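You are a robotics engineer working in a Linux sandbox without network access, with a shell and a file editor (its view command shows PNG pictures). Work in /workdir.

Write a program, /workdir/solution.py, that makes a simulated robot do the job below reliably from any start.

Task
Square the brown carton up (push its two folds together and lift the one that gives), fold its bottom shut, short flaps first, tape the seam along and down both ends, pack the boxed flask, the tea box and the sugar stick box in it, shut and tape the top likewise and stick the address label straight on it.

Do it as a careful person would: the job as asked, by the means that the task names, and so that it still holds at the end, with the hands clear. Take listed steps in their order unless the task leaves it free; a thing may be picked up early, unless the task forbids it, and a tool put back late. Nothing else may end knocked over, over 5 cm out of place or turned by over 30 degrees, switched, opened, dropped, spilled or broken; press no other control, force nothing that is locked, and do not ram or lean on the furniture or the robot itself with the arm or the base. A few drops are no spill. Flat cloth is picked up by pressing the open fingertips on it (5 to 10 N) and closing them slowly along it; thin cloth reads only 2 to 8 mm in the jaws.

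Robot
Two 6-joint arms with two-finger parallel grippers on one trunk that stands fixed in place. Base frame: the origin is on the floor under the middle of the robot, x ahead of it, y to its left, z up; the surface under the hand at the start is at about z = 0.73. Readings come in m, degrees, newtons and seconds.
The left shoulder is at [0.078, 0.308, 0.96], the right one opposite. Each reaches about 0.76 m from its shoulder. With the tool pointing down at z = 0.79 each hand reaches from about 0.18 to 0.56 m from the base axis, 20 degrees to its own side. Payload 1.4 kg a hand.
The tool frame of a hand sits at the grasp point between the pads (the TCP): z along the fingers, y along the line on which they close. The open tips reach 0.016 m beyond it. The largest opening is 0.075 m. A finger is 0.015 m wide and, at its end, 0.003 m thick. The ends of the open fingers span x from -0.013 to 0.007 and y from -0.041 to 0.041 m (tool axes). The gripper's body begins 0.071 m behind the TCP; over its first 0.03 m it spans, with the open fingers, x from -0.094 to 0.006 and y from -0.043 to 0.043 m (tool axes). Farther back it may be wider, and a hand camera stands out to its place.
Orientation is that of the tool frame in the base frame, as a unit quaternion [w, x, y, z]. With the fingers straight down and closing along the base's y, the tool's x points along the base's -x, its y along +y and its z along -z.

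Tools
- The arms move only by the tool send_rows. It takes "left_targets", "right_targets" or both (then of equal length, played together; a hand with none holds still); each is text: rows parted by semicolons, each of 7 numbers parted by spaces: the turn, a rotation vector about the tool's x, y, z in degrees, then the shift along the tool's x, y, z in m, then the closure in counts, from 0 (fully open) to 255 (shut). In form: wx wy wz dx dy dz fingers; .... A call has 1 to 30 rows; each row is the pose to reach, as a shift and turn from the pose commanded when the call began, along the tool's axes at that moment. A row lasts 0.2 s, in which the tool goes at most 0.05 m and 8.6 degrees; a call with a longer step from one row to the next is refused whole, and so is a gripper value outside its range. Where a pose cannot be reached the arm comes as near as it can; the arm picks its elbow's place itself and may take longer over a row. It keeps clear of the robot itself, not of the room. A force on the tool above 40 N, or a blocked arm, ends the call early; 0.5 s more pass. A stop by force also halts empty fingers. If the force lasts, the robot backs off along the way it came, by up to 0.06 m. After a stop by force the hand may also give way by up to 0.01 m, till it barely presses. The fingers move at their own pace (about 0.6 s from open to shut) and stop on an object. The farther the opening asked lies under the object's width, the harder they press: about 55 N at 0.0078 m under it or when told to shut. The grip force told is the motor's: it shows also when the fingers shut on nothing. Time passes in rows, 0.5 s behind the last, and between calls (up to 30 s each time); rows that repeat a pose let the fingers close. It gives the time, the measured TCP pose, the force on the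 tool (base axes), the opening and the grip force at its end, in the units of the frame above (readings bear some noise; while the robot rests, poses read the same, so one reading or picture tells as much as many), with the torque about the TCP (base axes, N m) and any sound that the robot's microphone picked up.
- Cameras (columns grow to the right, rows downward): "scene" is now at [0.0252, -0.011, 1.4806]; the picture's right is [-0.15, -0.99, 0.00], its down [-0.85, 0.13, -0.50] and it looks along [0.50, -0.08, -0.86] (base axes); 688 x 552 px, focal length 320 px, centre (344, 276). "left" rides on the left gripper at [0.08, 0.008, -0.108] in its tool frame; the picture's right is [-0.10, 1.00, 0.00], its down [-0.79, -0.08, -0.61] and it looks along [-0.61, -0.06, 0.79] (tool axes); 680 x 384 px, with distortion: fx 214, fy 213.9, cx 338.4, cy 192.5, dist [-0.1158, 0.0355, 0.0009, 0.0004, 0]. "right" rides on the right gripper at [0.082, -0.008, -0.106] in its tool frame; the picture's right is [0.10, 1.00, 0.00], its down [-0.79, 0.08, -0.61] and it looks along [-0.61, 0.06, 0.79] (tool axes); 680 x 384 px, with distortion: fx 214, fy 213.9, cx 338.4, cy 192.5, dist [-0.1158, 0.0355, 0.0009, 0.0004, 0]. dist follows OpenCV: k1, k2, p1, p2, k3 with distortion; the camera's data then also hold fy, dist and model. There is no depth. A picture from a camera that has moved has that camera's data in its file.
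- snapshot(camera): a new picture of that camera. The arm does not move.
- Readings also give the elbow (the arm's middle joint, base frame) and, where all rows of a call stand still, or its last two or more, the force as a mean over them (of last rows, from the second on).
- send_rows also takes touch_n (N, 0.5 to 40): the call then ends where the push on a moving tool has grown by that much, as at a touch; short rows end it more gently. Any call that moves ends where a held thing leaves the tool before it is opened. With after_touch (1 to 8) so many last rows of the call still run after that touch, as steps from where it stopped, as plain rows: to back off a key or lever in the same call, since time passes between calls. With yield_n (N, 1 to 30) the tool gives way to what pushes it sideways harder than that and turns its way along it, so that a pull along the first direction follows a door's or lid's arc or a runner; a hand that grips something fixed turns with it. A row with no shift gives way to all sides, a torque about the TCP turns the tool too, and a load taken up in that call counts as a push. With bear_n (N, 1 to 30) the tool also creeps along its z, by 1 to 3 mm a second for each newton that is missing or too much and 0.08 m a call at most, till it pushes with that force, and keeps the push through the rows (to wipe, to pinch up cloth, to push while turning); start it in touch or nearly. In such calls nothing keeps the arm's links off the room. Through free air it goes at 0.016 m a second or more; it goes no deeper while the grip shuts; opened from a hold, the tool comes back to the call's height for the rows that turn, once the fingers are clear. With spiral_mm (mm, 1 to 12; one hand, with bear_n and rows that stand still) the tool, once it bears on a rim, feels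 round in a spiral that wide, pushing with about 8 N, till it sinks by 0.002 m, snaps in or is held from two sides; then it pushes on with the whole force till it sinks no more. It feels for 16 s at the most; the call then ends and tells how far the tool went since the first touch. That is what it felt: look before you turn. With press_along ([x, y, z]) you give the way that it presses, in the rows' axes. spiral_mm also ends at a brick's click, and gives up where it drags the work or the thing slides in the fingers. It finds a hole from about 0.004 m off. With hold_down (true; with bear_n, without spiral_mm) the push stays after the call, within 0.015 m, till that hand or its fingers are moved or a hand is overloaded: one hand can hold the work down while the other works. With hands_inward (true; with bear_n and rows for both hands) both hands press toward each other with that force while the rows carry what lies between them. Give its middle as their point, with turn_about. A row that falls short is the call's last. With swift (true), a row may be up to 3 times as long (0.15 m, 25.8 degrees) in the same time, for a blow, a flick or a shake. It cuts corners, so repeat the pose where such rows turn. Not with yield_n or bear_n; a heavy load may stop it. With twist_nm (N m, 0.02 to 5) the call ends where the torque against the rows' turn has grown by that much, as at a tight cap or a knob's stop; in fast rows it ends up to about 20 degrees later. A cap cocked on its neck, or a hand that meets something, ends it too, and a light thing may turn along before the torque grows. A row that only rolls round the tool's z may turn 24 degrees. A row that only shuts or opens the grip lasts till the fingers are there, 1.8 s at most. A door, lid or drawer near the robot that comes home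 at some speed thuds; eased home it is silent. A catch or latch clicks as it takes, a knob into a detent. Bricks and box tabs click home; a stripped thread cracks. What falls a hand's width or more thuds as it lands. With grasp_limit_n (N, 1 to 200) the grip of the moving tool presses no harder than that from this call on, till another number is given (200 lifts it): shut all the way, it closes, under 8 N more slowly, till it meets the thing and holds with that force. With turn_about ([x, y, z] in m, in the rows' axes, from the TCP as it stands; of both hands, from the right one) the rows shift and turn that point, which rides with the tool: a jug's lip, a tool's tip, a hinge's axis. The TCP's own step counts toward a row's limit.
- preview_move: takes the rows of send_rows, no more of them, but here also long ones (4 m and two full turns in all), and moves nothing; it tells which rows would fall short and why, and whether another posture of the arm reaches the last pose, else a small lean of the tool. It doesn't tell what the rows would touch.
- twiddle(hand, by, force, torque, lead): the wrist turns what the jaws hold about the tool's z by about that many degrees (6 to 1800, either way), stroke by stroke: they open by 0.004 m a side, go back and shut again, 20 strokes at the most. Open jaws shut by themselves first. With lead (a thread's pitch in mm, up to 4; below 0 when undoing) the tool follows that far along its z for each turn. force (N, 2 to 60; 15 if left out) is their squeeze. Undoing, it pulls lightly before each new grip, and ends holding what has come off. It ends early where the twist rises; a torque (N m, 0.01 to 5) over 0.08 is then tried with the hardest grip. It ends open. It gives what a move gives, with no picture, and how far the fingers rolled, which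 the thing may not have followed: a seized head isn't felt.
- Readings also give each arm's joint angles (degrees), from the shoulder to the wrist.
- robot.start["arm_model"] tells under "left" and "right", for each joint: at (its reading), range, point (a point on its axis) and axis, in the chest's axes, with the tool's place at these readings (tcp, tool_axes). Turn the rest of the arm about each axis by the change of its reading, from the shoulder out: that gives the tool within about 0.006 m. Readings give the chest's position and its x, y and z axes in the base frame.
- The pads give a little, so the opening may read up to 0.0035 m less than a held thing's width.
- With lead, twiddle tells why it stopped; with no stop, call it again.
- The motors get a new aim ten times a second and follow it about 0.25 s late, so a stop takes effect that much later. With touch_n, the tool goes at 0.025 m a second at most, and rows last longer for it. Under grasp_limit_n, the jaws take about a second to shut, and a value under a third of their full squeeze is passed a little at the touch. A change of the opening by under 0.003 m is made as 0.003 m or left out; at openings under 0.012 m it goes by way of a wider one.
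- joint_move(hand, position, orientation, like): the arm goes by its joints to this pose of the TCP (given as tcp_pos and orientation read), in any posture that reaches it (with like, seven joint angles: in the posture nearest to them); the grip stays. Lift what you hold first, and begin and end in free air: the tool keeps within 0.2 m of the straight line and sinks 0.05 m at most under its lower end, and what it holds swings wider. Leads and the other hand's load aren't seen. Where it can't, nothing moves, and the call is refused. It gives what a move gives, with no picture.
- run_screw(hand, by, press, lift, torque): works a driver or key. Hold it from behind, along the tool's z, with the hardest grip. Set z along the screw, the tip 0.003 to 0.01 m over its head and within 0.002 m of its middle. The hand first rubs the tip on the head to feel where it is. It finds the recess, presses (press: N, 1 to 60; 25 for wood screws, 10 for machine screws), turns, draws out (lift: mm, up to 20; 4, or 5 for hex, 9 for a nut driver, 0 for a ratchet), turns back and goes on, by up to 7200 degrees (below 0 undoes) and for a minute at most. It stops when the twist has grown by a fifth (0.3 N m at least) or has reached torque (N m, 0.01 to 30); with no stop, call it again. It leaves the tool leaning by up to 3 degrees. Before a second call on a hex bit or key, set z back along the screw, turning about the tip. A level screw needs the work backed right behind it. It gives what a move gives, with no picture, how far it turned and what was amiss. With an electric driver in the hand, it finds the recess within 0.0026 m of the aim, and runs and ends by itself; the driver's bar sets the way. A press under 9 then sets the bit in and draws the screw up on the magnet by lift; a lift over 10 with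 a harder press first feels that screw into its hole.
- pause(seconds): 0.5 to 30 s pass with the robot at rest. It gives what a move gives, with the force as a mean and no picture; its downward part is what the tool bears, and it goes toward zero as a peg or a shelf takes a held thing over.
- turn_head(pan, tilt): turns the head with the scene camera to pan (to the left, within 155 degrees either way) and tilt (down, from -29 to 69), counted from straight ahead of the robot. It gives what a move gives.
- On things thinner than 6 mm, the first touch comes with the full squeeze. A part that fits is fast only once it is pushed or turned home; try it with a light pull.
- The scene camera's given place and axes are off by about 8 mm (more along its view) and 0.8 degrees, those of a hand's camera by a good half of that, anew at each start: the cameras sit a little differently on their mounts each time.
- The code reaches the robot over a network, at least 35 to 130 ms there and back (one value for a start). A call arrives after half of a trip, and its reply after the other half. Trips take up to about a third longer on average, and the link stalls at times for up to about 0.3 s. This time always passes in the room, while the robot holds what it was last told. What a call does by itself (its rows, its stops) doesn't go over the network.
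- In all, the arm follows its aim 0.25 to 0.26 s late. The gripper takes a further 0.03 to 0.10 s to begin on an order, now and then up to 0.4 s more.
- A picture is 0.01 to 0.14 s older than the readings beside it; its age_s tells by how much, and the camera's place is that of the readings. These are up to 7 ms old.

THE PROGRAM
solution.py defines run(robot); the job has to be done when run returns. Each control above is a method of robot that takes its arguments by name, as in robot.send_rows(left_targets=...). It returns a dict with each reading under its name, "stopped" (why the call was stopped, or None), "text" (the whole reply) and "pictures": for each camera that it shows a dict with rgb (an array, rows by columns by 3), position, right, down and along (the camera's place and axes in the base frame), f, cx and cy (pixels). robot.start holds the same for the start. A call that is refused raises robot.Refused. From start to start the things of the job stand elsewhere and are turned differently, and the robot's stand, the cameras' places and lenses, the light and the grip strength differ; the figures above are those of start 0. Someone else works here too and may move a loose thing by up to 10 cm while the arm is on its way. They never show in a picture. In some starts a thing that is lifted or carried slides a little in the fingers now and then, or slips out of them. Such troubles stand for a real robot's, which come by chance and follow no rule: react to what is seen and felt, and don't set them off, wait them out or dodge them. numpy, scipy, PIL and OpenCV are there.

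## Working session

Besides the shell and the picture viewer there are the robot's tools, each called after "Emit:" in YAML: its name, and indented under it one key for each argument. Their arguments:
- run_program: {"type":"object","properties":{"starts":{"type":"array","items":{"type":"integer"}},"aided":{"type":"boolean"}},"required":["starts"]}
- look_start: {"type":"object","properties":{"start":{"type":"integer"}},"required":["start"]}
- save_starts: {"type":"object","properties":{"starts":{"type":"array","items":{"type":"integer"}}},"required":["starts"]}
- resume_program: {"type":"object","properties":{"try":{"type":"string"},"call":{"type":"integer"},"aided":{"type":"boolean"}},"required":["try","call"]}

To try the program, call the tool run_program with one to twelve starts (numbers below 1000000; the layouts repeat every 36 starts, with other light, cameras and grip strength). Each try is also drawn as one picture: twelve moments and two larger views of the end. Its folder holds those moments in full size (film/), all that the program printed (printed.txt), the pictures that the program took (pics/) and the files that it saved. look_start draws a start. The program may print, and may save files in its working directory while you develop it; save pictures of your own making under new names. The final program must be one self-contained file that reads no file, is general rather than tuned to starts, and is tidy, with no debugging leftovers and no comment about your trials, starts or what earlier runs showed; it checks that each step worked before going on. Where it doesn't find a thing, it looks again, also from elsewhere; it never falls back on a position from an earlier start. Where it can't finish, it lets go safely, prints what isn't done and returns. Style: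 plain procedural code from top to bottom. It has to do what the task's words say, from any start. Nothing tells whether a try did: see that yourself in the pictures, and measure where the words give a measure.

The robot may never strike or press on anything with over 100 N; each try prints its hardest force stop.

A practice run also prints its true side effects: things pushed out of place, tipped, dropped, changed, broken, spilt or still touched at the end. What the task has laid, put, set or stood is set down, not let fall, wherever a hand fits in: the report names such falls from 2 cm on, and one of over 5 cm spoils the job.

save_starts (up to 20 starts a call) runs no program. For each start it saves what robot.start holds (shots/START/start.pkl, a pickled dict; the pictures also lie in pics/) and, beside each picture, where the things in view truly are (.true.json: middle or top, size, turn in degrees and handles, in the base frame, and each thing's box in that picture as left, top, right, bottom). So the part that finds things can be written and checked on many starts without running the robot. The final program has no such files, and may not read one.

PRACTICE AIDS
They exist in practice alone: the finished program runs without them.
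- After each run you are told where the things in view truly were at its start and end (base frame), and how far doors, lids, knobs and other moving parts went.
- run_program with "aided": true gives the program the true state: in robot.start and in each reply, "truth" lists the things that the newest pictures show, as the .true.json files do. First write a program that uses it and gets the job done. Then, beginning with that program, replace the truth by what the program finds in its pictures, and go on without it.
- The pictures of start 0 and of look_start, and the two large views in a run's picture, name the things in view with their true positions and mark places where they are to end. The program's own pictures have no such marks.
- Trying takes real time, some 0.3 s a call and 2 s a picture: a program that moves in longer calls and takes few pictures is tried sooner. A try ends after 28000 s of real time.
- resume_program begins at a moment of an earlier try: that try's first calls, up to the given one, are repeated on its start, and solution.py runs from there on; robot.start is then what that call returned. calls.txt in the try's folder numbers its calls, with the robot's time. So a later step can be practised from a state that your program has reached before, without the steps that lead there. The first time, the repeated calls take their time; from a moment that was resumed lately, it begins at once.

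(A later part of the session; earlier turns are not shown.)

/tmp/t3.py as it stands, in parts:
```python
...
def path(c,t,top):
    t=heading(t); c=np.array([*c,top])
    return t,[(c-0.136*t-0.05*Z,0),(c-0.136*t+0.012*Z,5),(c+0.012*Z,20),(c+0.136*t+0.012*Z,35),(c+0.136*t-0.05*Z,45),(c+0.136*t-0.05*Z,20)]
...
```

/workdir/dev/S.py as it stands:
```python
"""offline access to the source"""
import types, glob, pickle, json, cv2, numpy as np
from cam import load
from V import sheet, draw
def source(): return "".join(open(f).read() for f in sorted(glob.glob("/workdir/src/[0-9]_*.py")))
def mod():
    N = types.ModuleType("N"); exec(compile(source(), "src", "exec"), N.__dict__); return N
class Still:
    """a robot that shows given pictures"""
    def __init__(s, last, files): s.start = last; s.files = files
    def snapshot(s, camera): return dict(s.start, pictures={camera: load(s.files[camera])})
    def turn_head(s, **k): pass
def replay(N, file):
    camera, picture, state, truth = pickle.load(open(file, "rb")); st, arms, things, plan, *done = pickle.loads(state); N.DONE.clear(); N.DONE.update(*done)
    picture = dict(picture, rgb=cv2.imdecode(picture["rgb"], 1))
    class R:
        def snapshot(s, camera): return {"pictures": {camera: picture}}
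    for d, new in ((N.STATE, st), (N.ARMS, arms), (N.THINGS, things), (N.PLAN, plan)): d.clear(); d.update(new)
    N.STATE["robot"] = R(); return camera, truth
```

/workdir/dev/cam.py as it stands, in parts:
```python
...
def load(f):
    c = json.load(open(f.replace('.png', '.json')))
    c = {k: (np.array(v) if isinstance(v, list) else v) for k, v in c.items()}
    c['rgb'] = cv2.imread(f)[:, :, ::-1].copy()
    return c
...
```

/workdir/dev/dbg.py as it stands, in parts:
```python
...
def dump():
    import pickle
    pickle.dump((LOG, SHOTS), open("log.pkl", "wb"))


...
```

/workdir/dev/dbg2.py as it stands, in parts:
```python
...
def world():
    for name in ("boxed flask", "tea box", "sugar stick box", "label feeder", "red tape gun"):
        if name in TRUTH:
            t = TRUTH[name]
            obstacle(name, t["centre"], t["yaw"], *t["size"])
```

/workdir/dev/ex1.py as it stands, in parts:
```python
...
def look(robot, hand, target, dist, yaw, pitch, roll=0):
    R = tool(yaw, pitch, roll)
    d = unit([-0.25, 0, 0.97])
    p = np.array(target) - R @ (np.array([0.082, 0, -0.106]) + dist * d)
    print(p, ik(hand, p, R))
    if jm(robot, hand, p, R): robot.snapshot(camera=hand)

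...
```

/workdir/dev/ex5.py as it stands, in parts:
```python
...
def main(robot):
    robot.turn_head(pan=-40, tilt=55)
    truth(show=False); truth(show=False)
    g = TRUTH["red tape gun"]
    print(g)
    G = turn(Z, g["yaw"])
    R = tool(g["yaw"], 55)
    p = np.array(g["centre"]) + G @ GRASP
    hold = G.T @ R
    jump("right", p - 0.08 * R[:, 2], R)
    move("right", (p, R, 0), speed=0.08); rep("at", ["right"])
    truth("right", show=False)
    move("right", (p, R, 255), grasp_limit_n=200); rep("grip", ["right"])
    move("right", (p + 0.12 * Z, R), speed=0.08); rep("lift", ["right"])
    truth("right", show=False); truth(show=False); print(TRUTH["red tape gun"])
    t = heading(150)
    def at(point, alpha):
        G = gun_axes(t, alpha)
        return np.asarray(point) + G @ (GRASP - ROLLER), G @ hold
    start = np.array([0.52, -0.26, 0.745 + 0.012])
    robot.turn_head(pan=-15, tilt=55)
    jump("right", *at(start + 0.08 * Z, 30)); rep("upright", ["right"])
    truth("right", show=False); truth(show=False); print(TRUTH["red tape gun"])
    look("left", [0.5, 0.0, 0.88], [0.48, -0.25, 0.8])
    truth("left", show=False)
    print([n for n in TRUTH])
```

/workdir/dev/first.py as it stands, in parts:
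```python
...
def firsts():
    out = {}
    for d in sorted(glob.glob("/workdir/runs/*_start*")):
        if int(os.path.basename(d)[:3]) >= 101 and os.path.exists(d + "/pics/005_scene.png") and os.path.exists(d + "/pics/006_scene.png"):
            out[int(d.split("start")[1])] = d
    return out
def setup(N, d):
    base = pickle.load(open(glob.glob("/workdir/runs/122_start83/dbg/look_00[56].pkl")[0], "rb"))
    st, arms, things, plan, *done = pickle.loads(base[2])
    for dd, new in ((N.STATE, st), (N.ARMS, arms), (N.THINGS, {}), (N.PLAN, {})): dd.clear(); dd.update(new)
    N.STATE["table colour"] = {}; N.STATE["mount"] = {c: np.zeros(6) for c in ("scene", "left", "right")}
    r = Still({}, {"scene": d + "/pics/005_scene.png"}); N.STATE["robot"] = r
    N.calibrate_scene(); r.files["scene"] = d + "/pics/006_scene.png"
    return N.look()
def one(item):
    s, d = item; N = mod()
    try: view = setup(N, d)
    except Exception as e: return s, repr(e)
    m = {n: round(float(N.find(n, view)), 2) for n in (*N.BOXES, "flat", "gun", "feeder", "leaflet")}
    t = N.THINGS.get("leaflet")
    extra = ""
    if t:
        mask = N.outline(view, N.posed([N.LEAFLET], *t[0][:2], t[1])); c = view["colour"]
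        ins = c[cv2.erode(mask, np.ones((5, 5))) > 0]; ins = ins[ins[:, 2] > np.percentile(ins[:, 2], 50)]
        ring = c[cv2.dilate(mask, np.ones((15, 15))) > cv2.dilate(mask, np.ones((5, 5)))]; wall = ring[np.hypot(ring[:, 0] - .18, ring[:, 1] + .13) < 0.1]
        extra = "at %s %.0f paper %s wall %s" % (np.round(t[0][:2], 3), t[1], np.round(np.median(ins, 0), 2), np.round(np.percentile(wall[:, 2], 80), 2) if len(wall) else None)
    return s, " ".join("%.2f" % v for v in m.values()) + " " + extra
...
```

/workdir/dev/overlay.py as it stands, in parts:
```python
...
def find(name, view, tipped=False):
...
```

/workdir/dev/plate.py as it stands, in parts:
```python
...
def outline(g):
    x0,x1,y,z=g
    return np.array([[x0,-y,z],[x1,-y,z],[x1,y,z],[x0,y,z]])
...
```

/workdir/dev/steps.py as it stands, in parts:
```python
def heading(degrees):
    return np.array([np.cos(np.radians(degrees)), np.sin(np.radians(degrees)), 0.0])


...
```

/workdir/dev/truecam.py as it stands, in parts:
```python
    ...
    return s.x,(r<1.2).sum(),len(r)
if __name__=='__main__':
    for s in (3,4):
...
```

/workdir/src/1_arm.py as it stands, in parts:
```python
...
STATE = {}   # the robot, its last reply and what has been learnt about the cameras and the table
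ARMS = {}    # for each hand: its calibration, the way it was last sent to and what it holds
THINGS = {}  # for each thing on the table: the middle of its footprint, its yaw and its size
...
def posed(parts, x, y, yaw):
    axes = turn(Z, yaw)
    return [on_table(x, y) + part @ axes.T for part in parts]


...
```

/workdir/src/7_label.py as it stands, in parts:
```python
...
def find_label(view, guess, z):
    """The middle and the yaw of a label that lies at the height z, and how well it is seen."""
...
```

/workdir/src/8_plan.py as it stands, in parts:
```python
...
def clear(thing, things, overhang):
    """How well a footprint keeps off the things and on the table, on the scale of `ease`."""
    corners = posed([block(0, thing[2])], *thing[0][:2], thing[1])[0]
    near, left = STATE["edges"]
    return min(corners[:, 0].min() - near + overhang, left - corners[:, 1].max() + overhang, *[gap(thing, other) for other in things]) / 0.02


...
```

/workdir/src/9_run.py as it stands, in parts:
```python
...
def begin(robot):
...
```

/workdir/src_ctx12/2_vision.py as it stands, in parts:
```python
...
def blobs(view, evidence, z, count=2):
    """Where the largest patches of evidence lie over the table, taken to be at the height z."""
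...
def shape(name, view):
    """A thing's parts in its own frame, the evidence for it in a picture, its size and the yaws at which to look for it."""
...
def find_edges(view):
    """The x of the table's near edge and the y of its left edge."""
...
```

View /workdir/v/tapes.png

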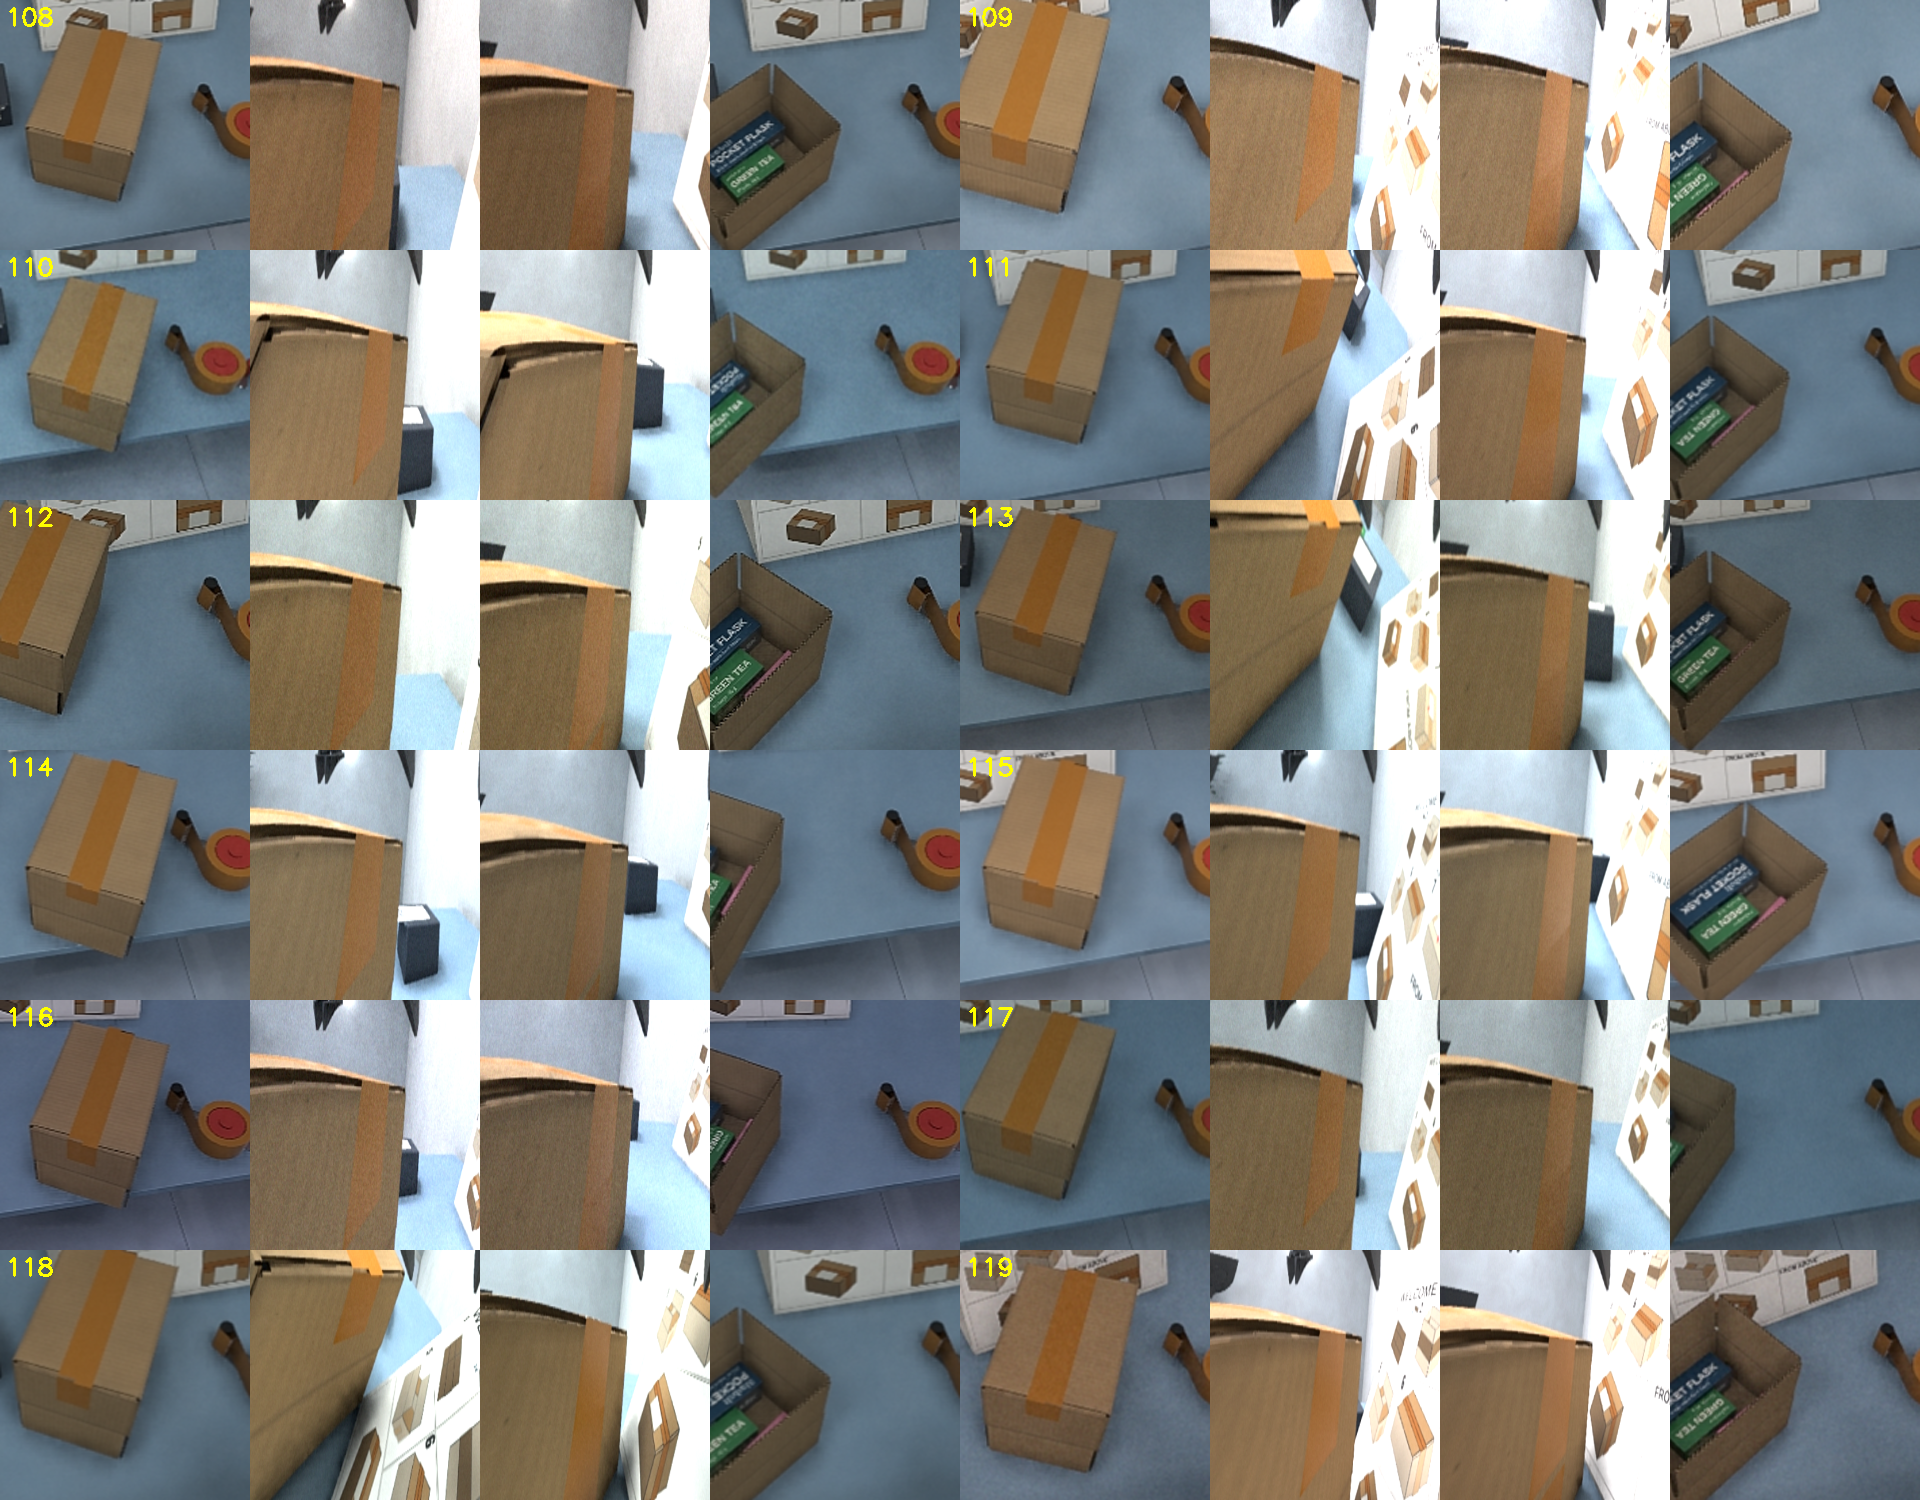

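```bash
cd /workdir && rm v/tapes.png && python3 - <<'E'
import json,glob,os,numpy as np
num = lambda f: int(os.path.basename(f).split("_")[0])
for s in (149,150,151):
    d=f"runs/128_start{s}"
    print(s,[(num(f),np.round(json.load(open(f))["position"],2).tolist(),round(json.load(open(f))["along"][2],2)) for f in sorted(glob.glob(d+"/pics/*_right.json"),key=num) if num(f)>200])
E
cd dev && cat > lf.py <<'E'
import sys
from S import *
from first import setup, firsts
N=mod(); d=firsts()[int(sys.argv[1])]; view=setup(N,d)
parts,ev,size,yaws=N.shape("leaflet",view)
c=view["colour"]
print("max",np.nanmax(c[...,2]), N.STATE["edges"], N.STATE["table colour"])
print("paper",np.median(c[115:140,385:400].reshape(-1,3),0), np.median(c[22:30,410:450].reshape(-1,3),0),"wall",np.median(c[40:80,270:300].reshape(-1,3),0))
print(N.blobs(view,ev,N.TABLE+size[2]/2,6))
e=np.nan_to_num(ev); im=np.hstack([view["rgb"][...,::-1],np.dstack([(e*127+128).astype(np.uint8)]*3)])
cv2.imwrite("/workdir/v/lf.png",im)
E
python3 lf.py 146
```

```text
149 [(236, [0.44, -0.5, 0.95], -0.94), (297, [0.64, -0.36, 1.01], -0.15), (438, [0.44, -0.5, 0.95], -0.94), (505, [0.64, -0.35, 0.84], 0.3), (509, [0.39, -0.66, 0.86], -0.26)]
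150 [(201, [0.45, -0.45, 0.94], -0.92), (261, [0.65, -0.35, 1.02], -0.12), (403, [0.45, -0.45, 0.94], -0.92), (465, [0.62, -0.36, 0.84], 0.31), (469, [0.39, -0.63, 0.82], -0.01)]
151 [(246, [0.65, -0.3, 1.02], -0.14), (385, [0.44, -0.5, 0.94], -0.91), (447, [0.61, -0.34, 0.84], 0.29), (451, [0.34, -0.67, 0.82], -0.03)]
max 0.7114301 (np.float64(0.3440653903064661), np.float64(0.34875731357868517)) {'scene': array([-0.21636343,  0.12559485,  4.8337474 ], dtype=float32)}
paper [ 0.18844795 -0.13629842  0.2970295 ] [ 0.19183135 -0.13848734  0.20769405] wall [ 0.16296363 -0.10700178 -0.08128047]
[[ 0.77403536 -0.17501638]
 [ 0.60585636  0.05379336]
 [ 0.35545194  0.0376848 ]
 [ 0.35543384  0.12805857]
 [ 0.35555242  0.10186194]
 [ 0.35576795  0.07379527]]
```

View /workdir/v/lf.png

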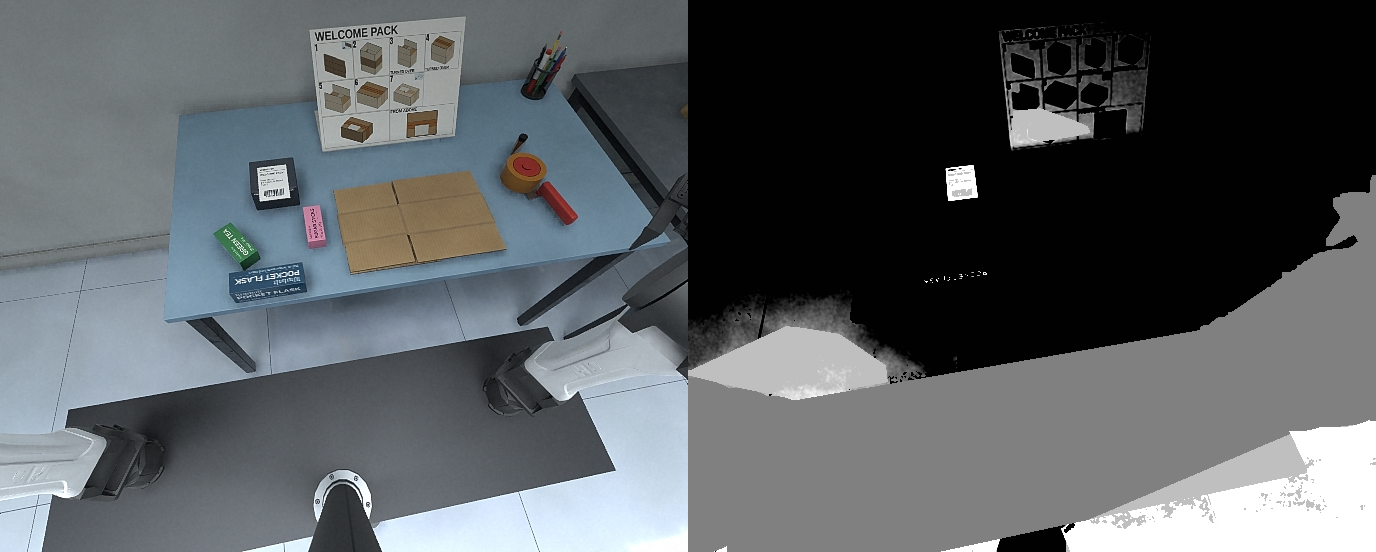

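Emit:
save_starts:
  starts: [2000,2001,2002,2003,2004,2005,2006,2007,2008,2009,2010,2011,2012,2013,2014,2015,2016,2017,2018,2019]

```text
shots/2000: start.pkl, pics/000_scene.true.json, pics/000_right.true.json, pics/000_left.true.json
shots/2001: start.pkl, pics/000_scene.true.json, pics/000_right.true.json, pics/000_left.true.json
shots/2002: start.pkl, pics/000_scene.true.json, pics/000_right.true.json, pics/000_left.true.json
shots/2003: start.pkl, pics/000_scene.true.json, pics/000_right.true.json, pics/000_left.true.json
shots/2004: start.pkl, pics/000_scene.true.json, pics/000_right.true.json, pics/000_left.true.json
shots/2005: start.pkl, pics/000_scene.true.json, pics/000_right.true.json, pics/000_left.true.json
shots/2006: start.pkl, pics/000_scene.true.json, pics/000_right.true.json, pics/000_left.true.json
shots/2007: start.pkl, pics/000_scene.true.json, pics/000_right.true.json, pics/000_left.true.json
shots/2008: start.pkl, pics/000_scene.true.json, pics/000_right.true.json, pics/000_left.true.json
shots/2009: start.pkl, pics/000_scene.true.json, pics/000_right.true.json, pics/000_left.true.json
shots/2010: start.pkl, pics/000_scene.true.json, pics/000_right.true.json, pics/000_left.true.json
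shots/2011: start.pkl, pics/000_scene.true.json, pics/000_right.true.json, pics/000_left.true.json
shots/2012: start.pkl, pics/000_scene.true.json, pics/000_right.true.json, pics/000_left.true.json
shots/2013: start.pkl, pics/000_scene.true.json, pics/000_right.true.json, pics/000_left.true.json
shots/2014: start.pkl, pics/000_scene.true.json, pics/000_right.true.json, pics/000_left.true.json
shots/2015: start.pkl, pics/000_scene.true.json, pics/000_right.true.json, pics/000_left.true.json
shots/2016: start.pkl, pics/000_scene.true.json, pics/000_right.true.json, pics/000_left.true.json
shots/2017: start.pkl, pics/000_scene.true.json, pics/000_right.true.json, pics/000_left.true.json
shots/2018: start.pkl, pics/000_scene.true.json, pics/000_right.true.json, pics/000_left.true.json
shots/2019: start.pkl, pics/000_scene.true.json, pics/000_right.true.json, pics/000_left.true.json
```

```bash
cd /workdir
ls shots | wc -l; ls shots | head -100 | tr '\n' ' '; cat dev/S.py; grep -n '\[\.\.\., 2\]' solution.py
```

```text
56
0 1 10 11 12 13 14 15 16 17 18 19 2 20 2000 2001 2002 2003 2004 2005 2006 2007 2008 2009 2010 2011 2012 2013 2014 2015 2016 2017 2018 2019 21 22 23 24 25 26 27 28 29 3 30 31 32 33 34 35 4 5 6 7 8 9 """offline access to the source"""
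import types, glob, pickle, json, cv2, numpy as np
from cam import load
from V import sheet, draw
def source(): return "".join(open(f).read() for f in sorted(glob.glob("/workdir/src/[0-9]_*.py")))
def mod():
    N = types.ModuleType("N"); exec(compile(source(), "src", "exec"), N.__dict__); return N
class Still:
    """a robot that shows given pictures"""
    def __init__(s, last, files): s.start = last; s.files = files
    def snapshot(s, camera): return dict(s.start, pictures={camera: load(s.files[camera])})
    def turn_head(s, **k): pass
def replay(N, file):
    camera, picture, state, truth = pickle.load(open(file, "rb")); st, arms, things, plan, *done = pickle.loads(state); N.DONE.clear(); N.DONE.update(*done)
    picture = dict(picture, rgb=cv2.imdecode(picture["rgb"], 1))
    class R:
        def snapshot(s, camera): return {"pictures": {camera: picture}}
    for d, new in ((N.STATE, st), (N.ARMS, arms), (N.THINGS, things), (N.PLAN, plan)): d.clear(); d.update(new)
    N.STATE["robot"] = R(); return camera, truth
350:        return np.min([room(middles, radii, things), (np.minimum(between, middles[..., 2] - TABLE) - radii).min(-1), ahead], axis=0)
499:    colour = np.dstack([light[..., 0] - light[..., 1], light[..., 2] - light[..., 1], light[..., 1]])
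501:        bright = colour[colour[..., 2] > np.percentile(colour[..., 2], 30)]
522:    grey = (distance(view, NEUTRAL) < 0.13) | (view["colour"][..., 2] < -1.6)
684:    light = np.where(view["hidden"], np.nan, view["colour"][..., 2])
784:    blue = ((distance(view, (0, 0)) < 0.07) & (view["colour"][..., 2] > -0.45)).astype(np.uint8)
914:    bright = share(view["colour"][..., 2] > -0.3, top)
950:    dark = -2 * np.exp(2 * view["colour"][..., 2])
1878:    evidence = shape("gun", dict(view, hidden=drawn | view["hidden"] & (view["colour"][..., 2] < -0.8)))[1]
2173:    light = cv2.morphologyEx(view["colour"][..., 2], cv2.MORPH_CLOSE, np.ones((3, 3)))
```

Emit:
save_starts:
  starts: [2020,2021,2022,2023,2024,2025,2026,2027,2028,2029,2030,2031,2032,2033,2034,2035,2036,2037,2038,2039]

```text
shots/2020: start.pkl, pics/000_scene.true.json, pics/000_right.true.json, pics/000_left.true.json
shots/2021: start.pkl, pics/000_scene.true.json, pics/000_right.true.json, pics/000_left.true.json
shots/2022: start.pkl, pics/000_scene.true.json, pics/000_right.true.json, pics/000_left.true.json
shots/2023: start.pkl, pics/000_scene.true.json, pics/000_right.true.json, pics/000_left.true.json
shots/2024: start.pkl, pics/000_scene.true.json, pics/000_right.true.json, pics/000_left.true.json
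shots/2025: start.pkl, pics/000_scene.true.json, pics/000_right.true.json, pics/000_left.true.json
shots/2026: start.pkl, pics/000_scene.true.json, pics/000_right.true.json, pics/000_left.true.json
shots/2027: start.pkl, pics/000_scene.true.json, pics/000_right.true.json, pics/000_left.true.json
shots/2028: start.pkl, pics/000_scene.true.json, pics/000_right.true.json, pics/000_left.true.json
shots/2029: start.pkl, pics/000_scene.true.json, pics/000_right.true.json, pics/000_left.true.json
shots/2030: start.pkl, pics/000_scene.true.json, pics/000_right.true.json, pics/000_left.true.json
shots/2031: start.pkl, pics/000_scene.true.json, pics/000_right.true.json, pics/000_left.true.json
shots/2032: start.pkl, pics/000_scene.true.json, pics/000_right.true.json, pics/000_left.true.json
shots/2033: start.pkl, pics/000_scene.true.json, pics/000_right.true.json, pics/000_left.true.json
shots/2034: start.pkl, pics/000_scene.true.json, pics/000_right.true.json, pics/000_left.true.json
shots/2035: start.pkl, pics/000_scene.true.json, pics/000_right.true.json, pics/000_left.true.json
shots/2036: start.pkl, pics/000_scene.true.json, pics/000_right.true.json, pics/000_left.true.json
shots/2037: start.pkl, pics/000_scene.true.json, pics/000_right.true.json, pics/000_left.true.json
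shots/2038: start.pkl, pics/000_scene.true.json, pics/000_right.true.json, pics/000_left.true.json
shots/2039: start.pkl, pics/000_scene.true.json, pics/000_right.true.json, pics/000_left.true.json
```

Emit:
save_starts:
  starts: [2040,2041,2042,2043,2044,2045,2046,2047,2048,2049,2050,2051,2052,2053,2054,2055,2056,2057,2058,2059]

```text
shots/2040: start.pkl, pics/000_scene.true.json, pics/000_right.true.json, pics/000_left.true.json
shots/2041: start.pkl, pics/000_scene.true.json, pics/000_right.true.json, pics/000_left.true.json
shots/2042: start.pkl, pics/000_scene.true.json, pics/000_right.true.json, pics/000_left.true.json
shots/2043: start.pkl, pics/000_scene.true.json, pics/000_right.true.json, pics/000_left.true.json
shots/2044: start.pkl, pics/000_scene.true.json, pics/000_right.true.json, pics/000_left.true.json
shots/2045: start.pkl, pics/000_scene.true.json, pics/000_right.true.json, pics/000_left.true.json
shots/2046: start.pkl, pics/000_scene.true.json, pics/000_right.true.json, pics/000_left.true.json
shots/2047: start.pkl, pics/000_scene.true.json, pics/000_right.true.json, pics/000_left.true.json
shots/2048: start.pkl, pics/000_scene.true.json, pics/000_right.true.json, pics/000_left.true.json
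shots/2049: start.pkl, pics/000_scene.true.json, pics/000_right.true.json, pics/000_left.true.json
shots/2050: start.pkl, pics/000_scene.true.json, pics/000_right.true.json, pics/000_left.true.json
shots/2051: start.pkl, pics/000_scene.true.json, pics/000_right.true.json, pics/000_left.true.json
shots/2052: start.pkl, pics/000_scene.true.json, pics/000_right.true.json, pics/000_left.true.json
shots/2053: start.pkl, pics/000_scene.true.json, pics/000_right.true.json, pics/000_left.true.json
shots/2054: start.pkl, pics/000_scene.true.json, pics/000_right.true.json, pics/000_left.true.json
shots/2055: start.pkl, pics/000_scene.true.json, pics/000_right.true.json, pics/000_left.true.json
shots/2056: start.pkl, pics/000_scene.true.json, pics/000_right.true.json, pics/000_left.true.json
shots/2057: start.pkl, pics/000_scene.true.json, pics/000_right.true.json, pics/000_left.true.json
shots/2058: start.pkl, pics/000_scene.true.json, pics/000_right.true.json, pics/000_left.true.json
shots/2059: start.pkl, pics/000_scene.true.json, pics/000_right.true.json, pics/000_left.true.json
```

Emit:
save_starts:
  starts: [2060,2061,2062,2063,2064,2065,2066,2067,2068,2069,2070,2071,2072,2073,2074,2075,2076,2077,2078,2079]

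```text
shots/2060: start.pkl, pics/000_scene.true.json, pics/000_right.true.json, pics/000_left.true.json
shots/2061: start.pkl, pics/000_scene.true.json, pics/000_right.true.json, pics/000_left.true.json
shots/2062: start.pkl, pics/000_scene.true.json, pics/000_right.true.json, pics/000_left.true.json
shots/2063: start.pkl, pics/000_scene.true.json, pics/000_right.true.json, pics/000_left.true.json
shots/2064: start.pkl, pics/000_scene.true.json, pics/000_right.true.json, pics/000_left.true.json
shots/2065: start.pkl, pics/000_scene.true.json, pics/000_right.true.json, pics/000_left.true.json
shots/2066: start.pkl, pics/000_scene.true.json, pics/000_right.true.json, pics/000_left.true.json
shots/2067: start.pkl, pics/000_scene.true.json, pics/000_right.true.json, pics/000_left.true.json
shots/2068: start.pkl, pics/000_scene.true.json, pics/000_right.true.json, pics/000_left.true.json
shots/2069: start.pkl, pics/000_scene.true.json, pics/000_right.true.json, pics/000_left.true.json
shots/2070: start.pkl, pics/000_scene.true.json, pics/000_right.true.json, pics/000_left.true.json
shots/2071: start.pkl, pics/000_scene.true.json, pics/000_right.true.json, pics/000_left.true.json
shots/2072: start.pkl, pics/000_scene.true.json, pics/000_right.true.json, pics/000_left.true.json
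shots/2073: start.pkl, pics/000_scene.true.json, pics/000_right.true.json, pics/000_left.true.json
shots/2074: start.pkl, pics/000_scene.true.json, pics/000_right.true.json, pics/000_left.true.json
shots/2075: start.pkl, pics/000_scene.true.json, pics/000_right.true.json, pics/000_left.true.json
shots/2076: start.pkl, pics/000_scene.true.json, pics/000_right.true.json, pics/000_left.true.json
shots/2077: start.pkl, pics/000_scene.true.json, pics/000_right.true.json, pics/000_left.true.json
shots/2078: start.pkl, pics/000_scene.true.json, pics/000_right.true.json, pics/000_left.true.json
shots/2079: start.pkl, pics/000_scene.true.json, pics/000_right.true.json, pics/000_left.true.json
```

```bash
cd /workdir; sed -n 2160,2215p solution.py; sed -n 2420,2476p solution.py; cat shots/2000/pics/000_scene.true.json | head -c 600
```

```text
    R = tool(box[1], 58)
    return way(on_lid(box, along, up) - R @ [-0.013, 0, 0.016], R, width, -down * Z, on_lid(box, along, up))


def labelling_ease(place, things):
    box, feeder = on_rim("upright", place), THINGS["feeder"]
    pulls = [at_feeder(feeder, 0.015, 0, 0.04), at_feeder(feeder, -0.04, 0, 0.04), at_feeder(feeder, -0.095, 0.08)]
    return min(ease("left", pulls, [carton_at("upright", place, SHUT)]), ease("left", [laying(box, 0.03, 0.065, 12), laying(box, 0.041, 0.006, 26)], things),
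               ease("right", [dabbing(box, -0.13, 0.06), dabbing(box, 0.05, 0, 6), dragging(place, (0, 0, 0.109, 0), 0.05)], things))


def find_label(view, guess, z):
    """The middle and the yaw of a label that lies at the height z, and how well it is seen."""
    light = cv2.morphologyEx(view["colour"][..., 2], cv2.MORPH_CLOSE, np.ones((3, 3)))
    near = outline(view, posed([block((0, 0, z), (0.2, 0.16, 0))], *guess[0][:2], guess[1])) > 0
    paper = np.where(near & (distance(view, NEUTRAL) < 0.15), np.clip(3 * light + 0.3, -1, 1), -1)
    evidence = without_print(np.where(view["hidden"], np.nan, paper), 1)
    x, match = locate(view, lambda x: posed([block((0, 0, z), (0.114, 0.076, 0))], *x), evidence, [(*guess[0][:2], guess[1])], (0.015, 0.015, 10))
    return (on_table(*x[:2]), x[2]), match


def take_label():
    centre, yaw, _ = THINGS["feeder"]
    (centre, yaw), match = find_label(look(), (centre - 0.026 * heading(yaw), yaw), 0.075)
    check(match > 0.5, "the label isn't seen on the feeder")
    feeder = (centre + 0.026 * heading(yaw), yaw)
    travel("left", at_feeder(feeder, -0.04, 0, 0.04))
    move("left", at_feeder(feeder, -0.02, 0, 0.04), speed=0.08)
    trim("left")
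    depth = 0.013
    for _ in range(4):
        move("left", at_feeder(feeder, depth, 0, 0.04), speed=0.05)
        move("left", at_feeder(feeder, depth), grasp_limit_n=20)
        caught = opening("left")
        if 0.00015 < caught < 0.002:
            break
        move("left", *[at_feeder(feeder, depth, 0, 0.04)] * 3)
        depth += -0.006 if caught > 0.002 else 0.005
    check(opening("left") < 0.002, "the label isn't alone in the jaws")
    move("left", *[at_feeder(feeder, *stage) for stage in ((-0.005, 0.005), (-0.035, 0.015), (-0.065, 0.04), (-0.095, 0.08))], speed=0.05)
    ARMS["left"]["held"] = [np.array([[0, 0.015, 0.05, 0.04], [0, 0.03, 0.1, 0.04]])]


def stick_label():
    prepare("feeder")
    box = slide_to(PLAN["label"])
    take_label()
    travel("left", laying(box, 0.03, 0.1, 12))
    travel("right", dabbing(box, -0.13, 0.06))
    move("left", laying(box, 0.03, 0.065, 12), speed=0.06)
    trim("left")
    move("left", *[laying(box, *stage) for stage in ((0.03, 0.047, 12), (0.036, 0.03, 14), (0.04, 0.015, 20), (0.041, 0.006, 26))], speed=0.04)
    move("right", dabbing(box, -0.03, 0.04), dabbing(box, -0.03, 0.01), speed=0.1)
    move("right", dabbing(box, -0.03, 0, 6), speed=0.05)
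    ARMS["left"]["held"] = []
    move("left", *[laying(box, 0.041, 0.012, 28, 0.014)] * 2, laying(box, 0.08, 0.014, 28, 0.014), speed=0.04)
         ("pack the flask", lambda: pack("flask"), lambda: "flask" in DONE),
         ("pack the tea", lambda: pack("tea"), lambda: "tea" in DONE),
         ("pack the sugar", lambda: pack("sugar"), lambda: "sugar" in DONE),
         ("shut and tape the top", lambda: shut_and_tape("top"), lambda: "top taped" in DONE),
         ("put the gun back", return_gun, lambda: "gun back" in DONE),
         ("stick the label on", stick_label, lambda: "label" in DONE)]
ATTEMPTS = 9


def begin(robot):
    for record in (STATE, THINGS, PLAN, DONE):
        record.clear()
    STATE.update({"robot": robot, "last": robot.start, "table colour": {}, "mount": {camera: np.zeros(6) for camera in ("scene", *HANDS)},
                  "form": "flat", "folds": OPEN, "bent": np.zeros(4), "sealed": False, "strips": 0, "awkward": None})
    THINGS.update(unseen=(on_table(0.6, -0.2), 0, (0.8, 1.4, 0.08)), leaflet=(on_table(0.7, -0.2), 0, (0.2, 0.8, 0.27)))
    for hand in HANDS:
        ARMS[hand] = {"offset": np.zeros(6), "shift": np.zeros(3), "trim": np.zeros(6), "held": [], "aim": read_pose(hand), "adrift": False}
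        ARMS[hand].update(way=way(*read_pose(hand), WIDE), home=joints(hand))


def stand_back():
    """Frees both hands and takes them aside."""
    for action in (let_go, rest, let_go, rest):
        for hand in HANDS:
            try:
                if not at_rest(hand):
                    action(hand)
            except (Trouble, STATE["robot"].Refused) as trouble:
                print("Drawing the %s hand back: %s." % (hand, trouble))


def run(robot):
    begin(robot)
    attempts, upset = {name: 0 for name, _, _ in STEPS}, False
    while True:
        to_do = [(name, step) for name, step, done in STEPS if not done()]
        if not to_do:
            print("The carton is packed, taped and labelled.")
            return
        name, step = to_do[0]
        if step is return_gun and attempts[name] == ATTEMPTS:
            name, step = to_do[-1]
        if attempts[name] == ATTEMPTS:
            print("Not done: %s." % ", ".join(name for name, _ in to_do))
            return
        try:
            if upset and "bearings" in DONE:
                recognise_carton()
            else:
                step()
                attempts[name] += 1
            upset = False
        except (Trouble, robot.Refused) as trouble:
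            print("Trying to %s: %s." % (name, trouble))
            attempts[name] += 1
            upset = True
            stand_back()
{"time_s": 0.0, "things": [{"name": "boxed flask", "centre": [0.428, 0.095, 0.757], "size": [0.17, 0.054, 0.054], "yaw": -90.0, "tilt": 0, "foot_top_z": [0.73, 0.784], "box": [272, 311, 343, 341]}, {"name": "brown carton inside", "top": [0.493, -0.165, 0.818], "size": [0.228, 0.158], "yaw": -90.0}, {"name": "tea box", "centre": [0.511, 0.235, 0.751], "size": [0.115, 0.052, 0.042], "yaw": 14.0, "tilt": 0, "foot_top_z": [0.73, 0.772], "box": [248, 276, 273, 322]}, {"name": "sugar stick box", "centre": [0.541, 0.037, 0.747], "size": [0.11, 0.045, 0.035], "yaw": 115.0, "tilt": 0, "foot_top_z": [0.
```

```bash
cd /workdir/dev && cat > lights.py <<'E'
"""finds the things in the start pictures of all saved starts"""
import sys, glob, pickle, os, json
from S import *
base = pickle.load(open(glob.glob("/workdir/runs/122_start83/dbg/look_00[56].pkl")[0], "rb"))
def setup(N, s):
    start = pickle.load(open(f"/workdir/shots/{s}/start.pkl", "rb"))
    class R:
        def snapshot(self, camera): return start
        def turn_head(self, **k): pass
    r = R(); r.start = start; N.ARMS.clear(); N.begin(r); N.THINGS.clear()
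    view = N.look(); N.find_edges(view)
    return view
TRUE = {"flask": "boxed flask", "tea": "tea box", "sugar": "sugar stick box", "gun": "red tape gun", "feeder": "label feeder"}
def one(s):
    N = mod()
    view = setup(N, s)
    m = {n: round(float(N.find(n, view)), 2) for n in (*N.BOXES, "flat", "gun", "feeder", "leaflet")}
    t = N.THINGS.get("leaflet"); extra = ""
    if t:
        mask = N.outline(view, N.posed([N.LEAFLET], *t[0][:2], t[1])); c = view["colour"]
        ins = c[cv2.erode(mask, np.ones((5, 5))) > 0]; ins = ins[ins[:, 2] > np.percentile(ins[:, 2], 50)]
        ring = c[cv2.dilate(mask, np.ones((15, 15))) > cv2.dilate(mask, np.ones((5, 5)))]; wall = ring[np.hypot(ring[:, 0] - .18, ring[:, 1] + .13) < 0.1]
        extra = "at %s %.0f paper %s wall %s" % (np.round(t[0][:2], 3), t[1], np.round(np.median(ins, 0), 2), np.round(np.percentile(wall[:, 2], 80), 2) if len(wall) else None)
    lab = ""
    if "feeder" in N.THINGS:
        c, y, _ = N.THINGS["feeder"]; lab = "lab %.2f" % N.find_label(view, (c - 0.026 * N.heading(y), y), 0.075)[1]
    return s, m, " ".join("%.2f" % v for v in m.values()) + " " + lab + " " + extra, t
if __name__ == "__main__":
    from multiprocessing import Pool
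    res = Pool(os.cpu_count()).map(one, sorted(int(d) for d in os.listdir("/workdir/shots")))
    pickle.dump(res, open(sys.argv[1] if len(sys.argv) > 1 else "/tmp/lights.pkl", "wb"))
    for s, m, r, t in sorted(res, key=lambda x: (x[0] % 36, x[0])):
        if m["leaflet"] < 0.68 or "all" in sys.argv: print(s % 36, s, r)
    for n in res[0][1]: print(n, np.round(np.percentile([m[n] for _, m, _, _ in res], [0, 2, 5, 20, 50]), 2))
E
time python3 lights.py /tmp/l0.pkl
```

```text
1 1 0.79 0.78 0.77 0.87 0.84 0.66 0.57 lab 0.94 at [ 0.785 -0.087] 12 paper [ 0.2  -0.15  0.43] wall 0.12
3 3 0.79 0.69 0.79 0.87 0.81 0.64 0.00 lab 0.94 
7 7 0.70 0.66 0.77 0.83 0.00 0.63 0.55 lab 0.93 at [ 0.758 -0.068] -0 paper [ 0.2  -0.15  0.4 ] wall 0.12
11 2063 0.77 0.69 0.79 0.92 0.00 0.62 0.00 lab 0.94 
12 12 0.79 0.79 0.81 0.91 0.80 0.71 0.67 lab 0.90 at [ 0.835 -0.205] -2 paper [ 0.19 -0.15  0.43] wall 0.12
14 2030 0.81 0.75 0.77 0.88 0.85 0.00 0.61  at [ 0.763 -0.057] 3 paper [ 0.19 -0.15  0.39] wall 0.11
18 2034 0.76 0.57 0.76 0.91 0.78 0.65 0.60 lab 0.91 at [ 0.877 -0.258] -3 paper [ 0.19 -0.15  0.42] wall 0.15
23 2039 0.82 0.77 0.80 0.88 0.86 0.78 0.57 lab 0.92 at [ 0.791 -0.07 ] -6 paper [ 0.19 -0.16  0.44] wall 0.14
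24 2076 0.76 0.80 0.80 0.92 0.81 0.65 0.00 lab 0.92 
25 25 0.75 0.71 0.79 0.88 0.85 0.60 0.00 lab 0.93 
25 2005 0.67 0.74 0.71 0.88 0.82 0.00 0.00  
25 2077 0.79 0.73 0.79 0.91 0.82 0.00 0.00  
33 33 0.76 0.65 0.79 0.82 0.87 0.71 0.62 lab 0.93 at [ 0.863 -0.165] -6 paper [ 0.2  -0.16  0.44] wall 0.15
33 2013 0.74 0.62 0.77 0.79 0.88 0.69 0.62 lab 0.95 at [ 0.845 -0.204] -6 paper [ 0.19 -0.15  0.44] wall 0.13
33 2049 0.78 0.68 0.79 0.81 0.82 0.72 0.64 lab 0.94 at [ 0.827 -0.185] -6 paper [ 0.2  -0.15  0.4 ] wall 0.09
flask [0.57 0.62 0.66 0.74 0.78]
tea [0.   0.   0.   0.68 0.74]
sugar [0.69 0.71 0.74 0.76 0.78]
flat [0.79 0.81 0.82 0.86 0.89]
gun [0.   0.   0.   0.   0.82]
feeder [0.   0.   0.   0.57 0.67]
leaflet [0.   0.   0.41 0.75 0.8 ]
real	0m51.150s
user	1m37.723s
sys	0m0.956s
```

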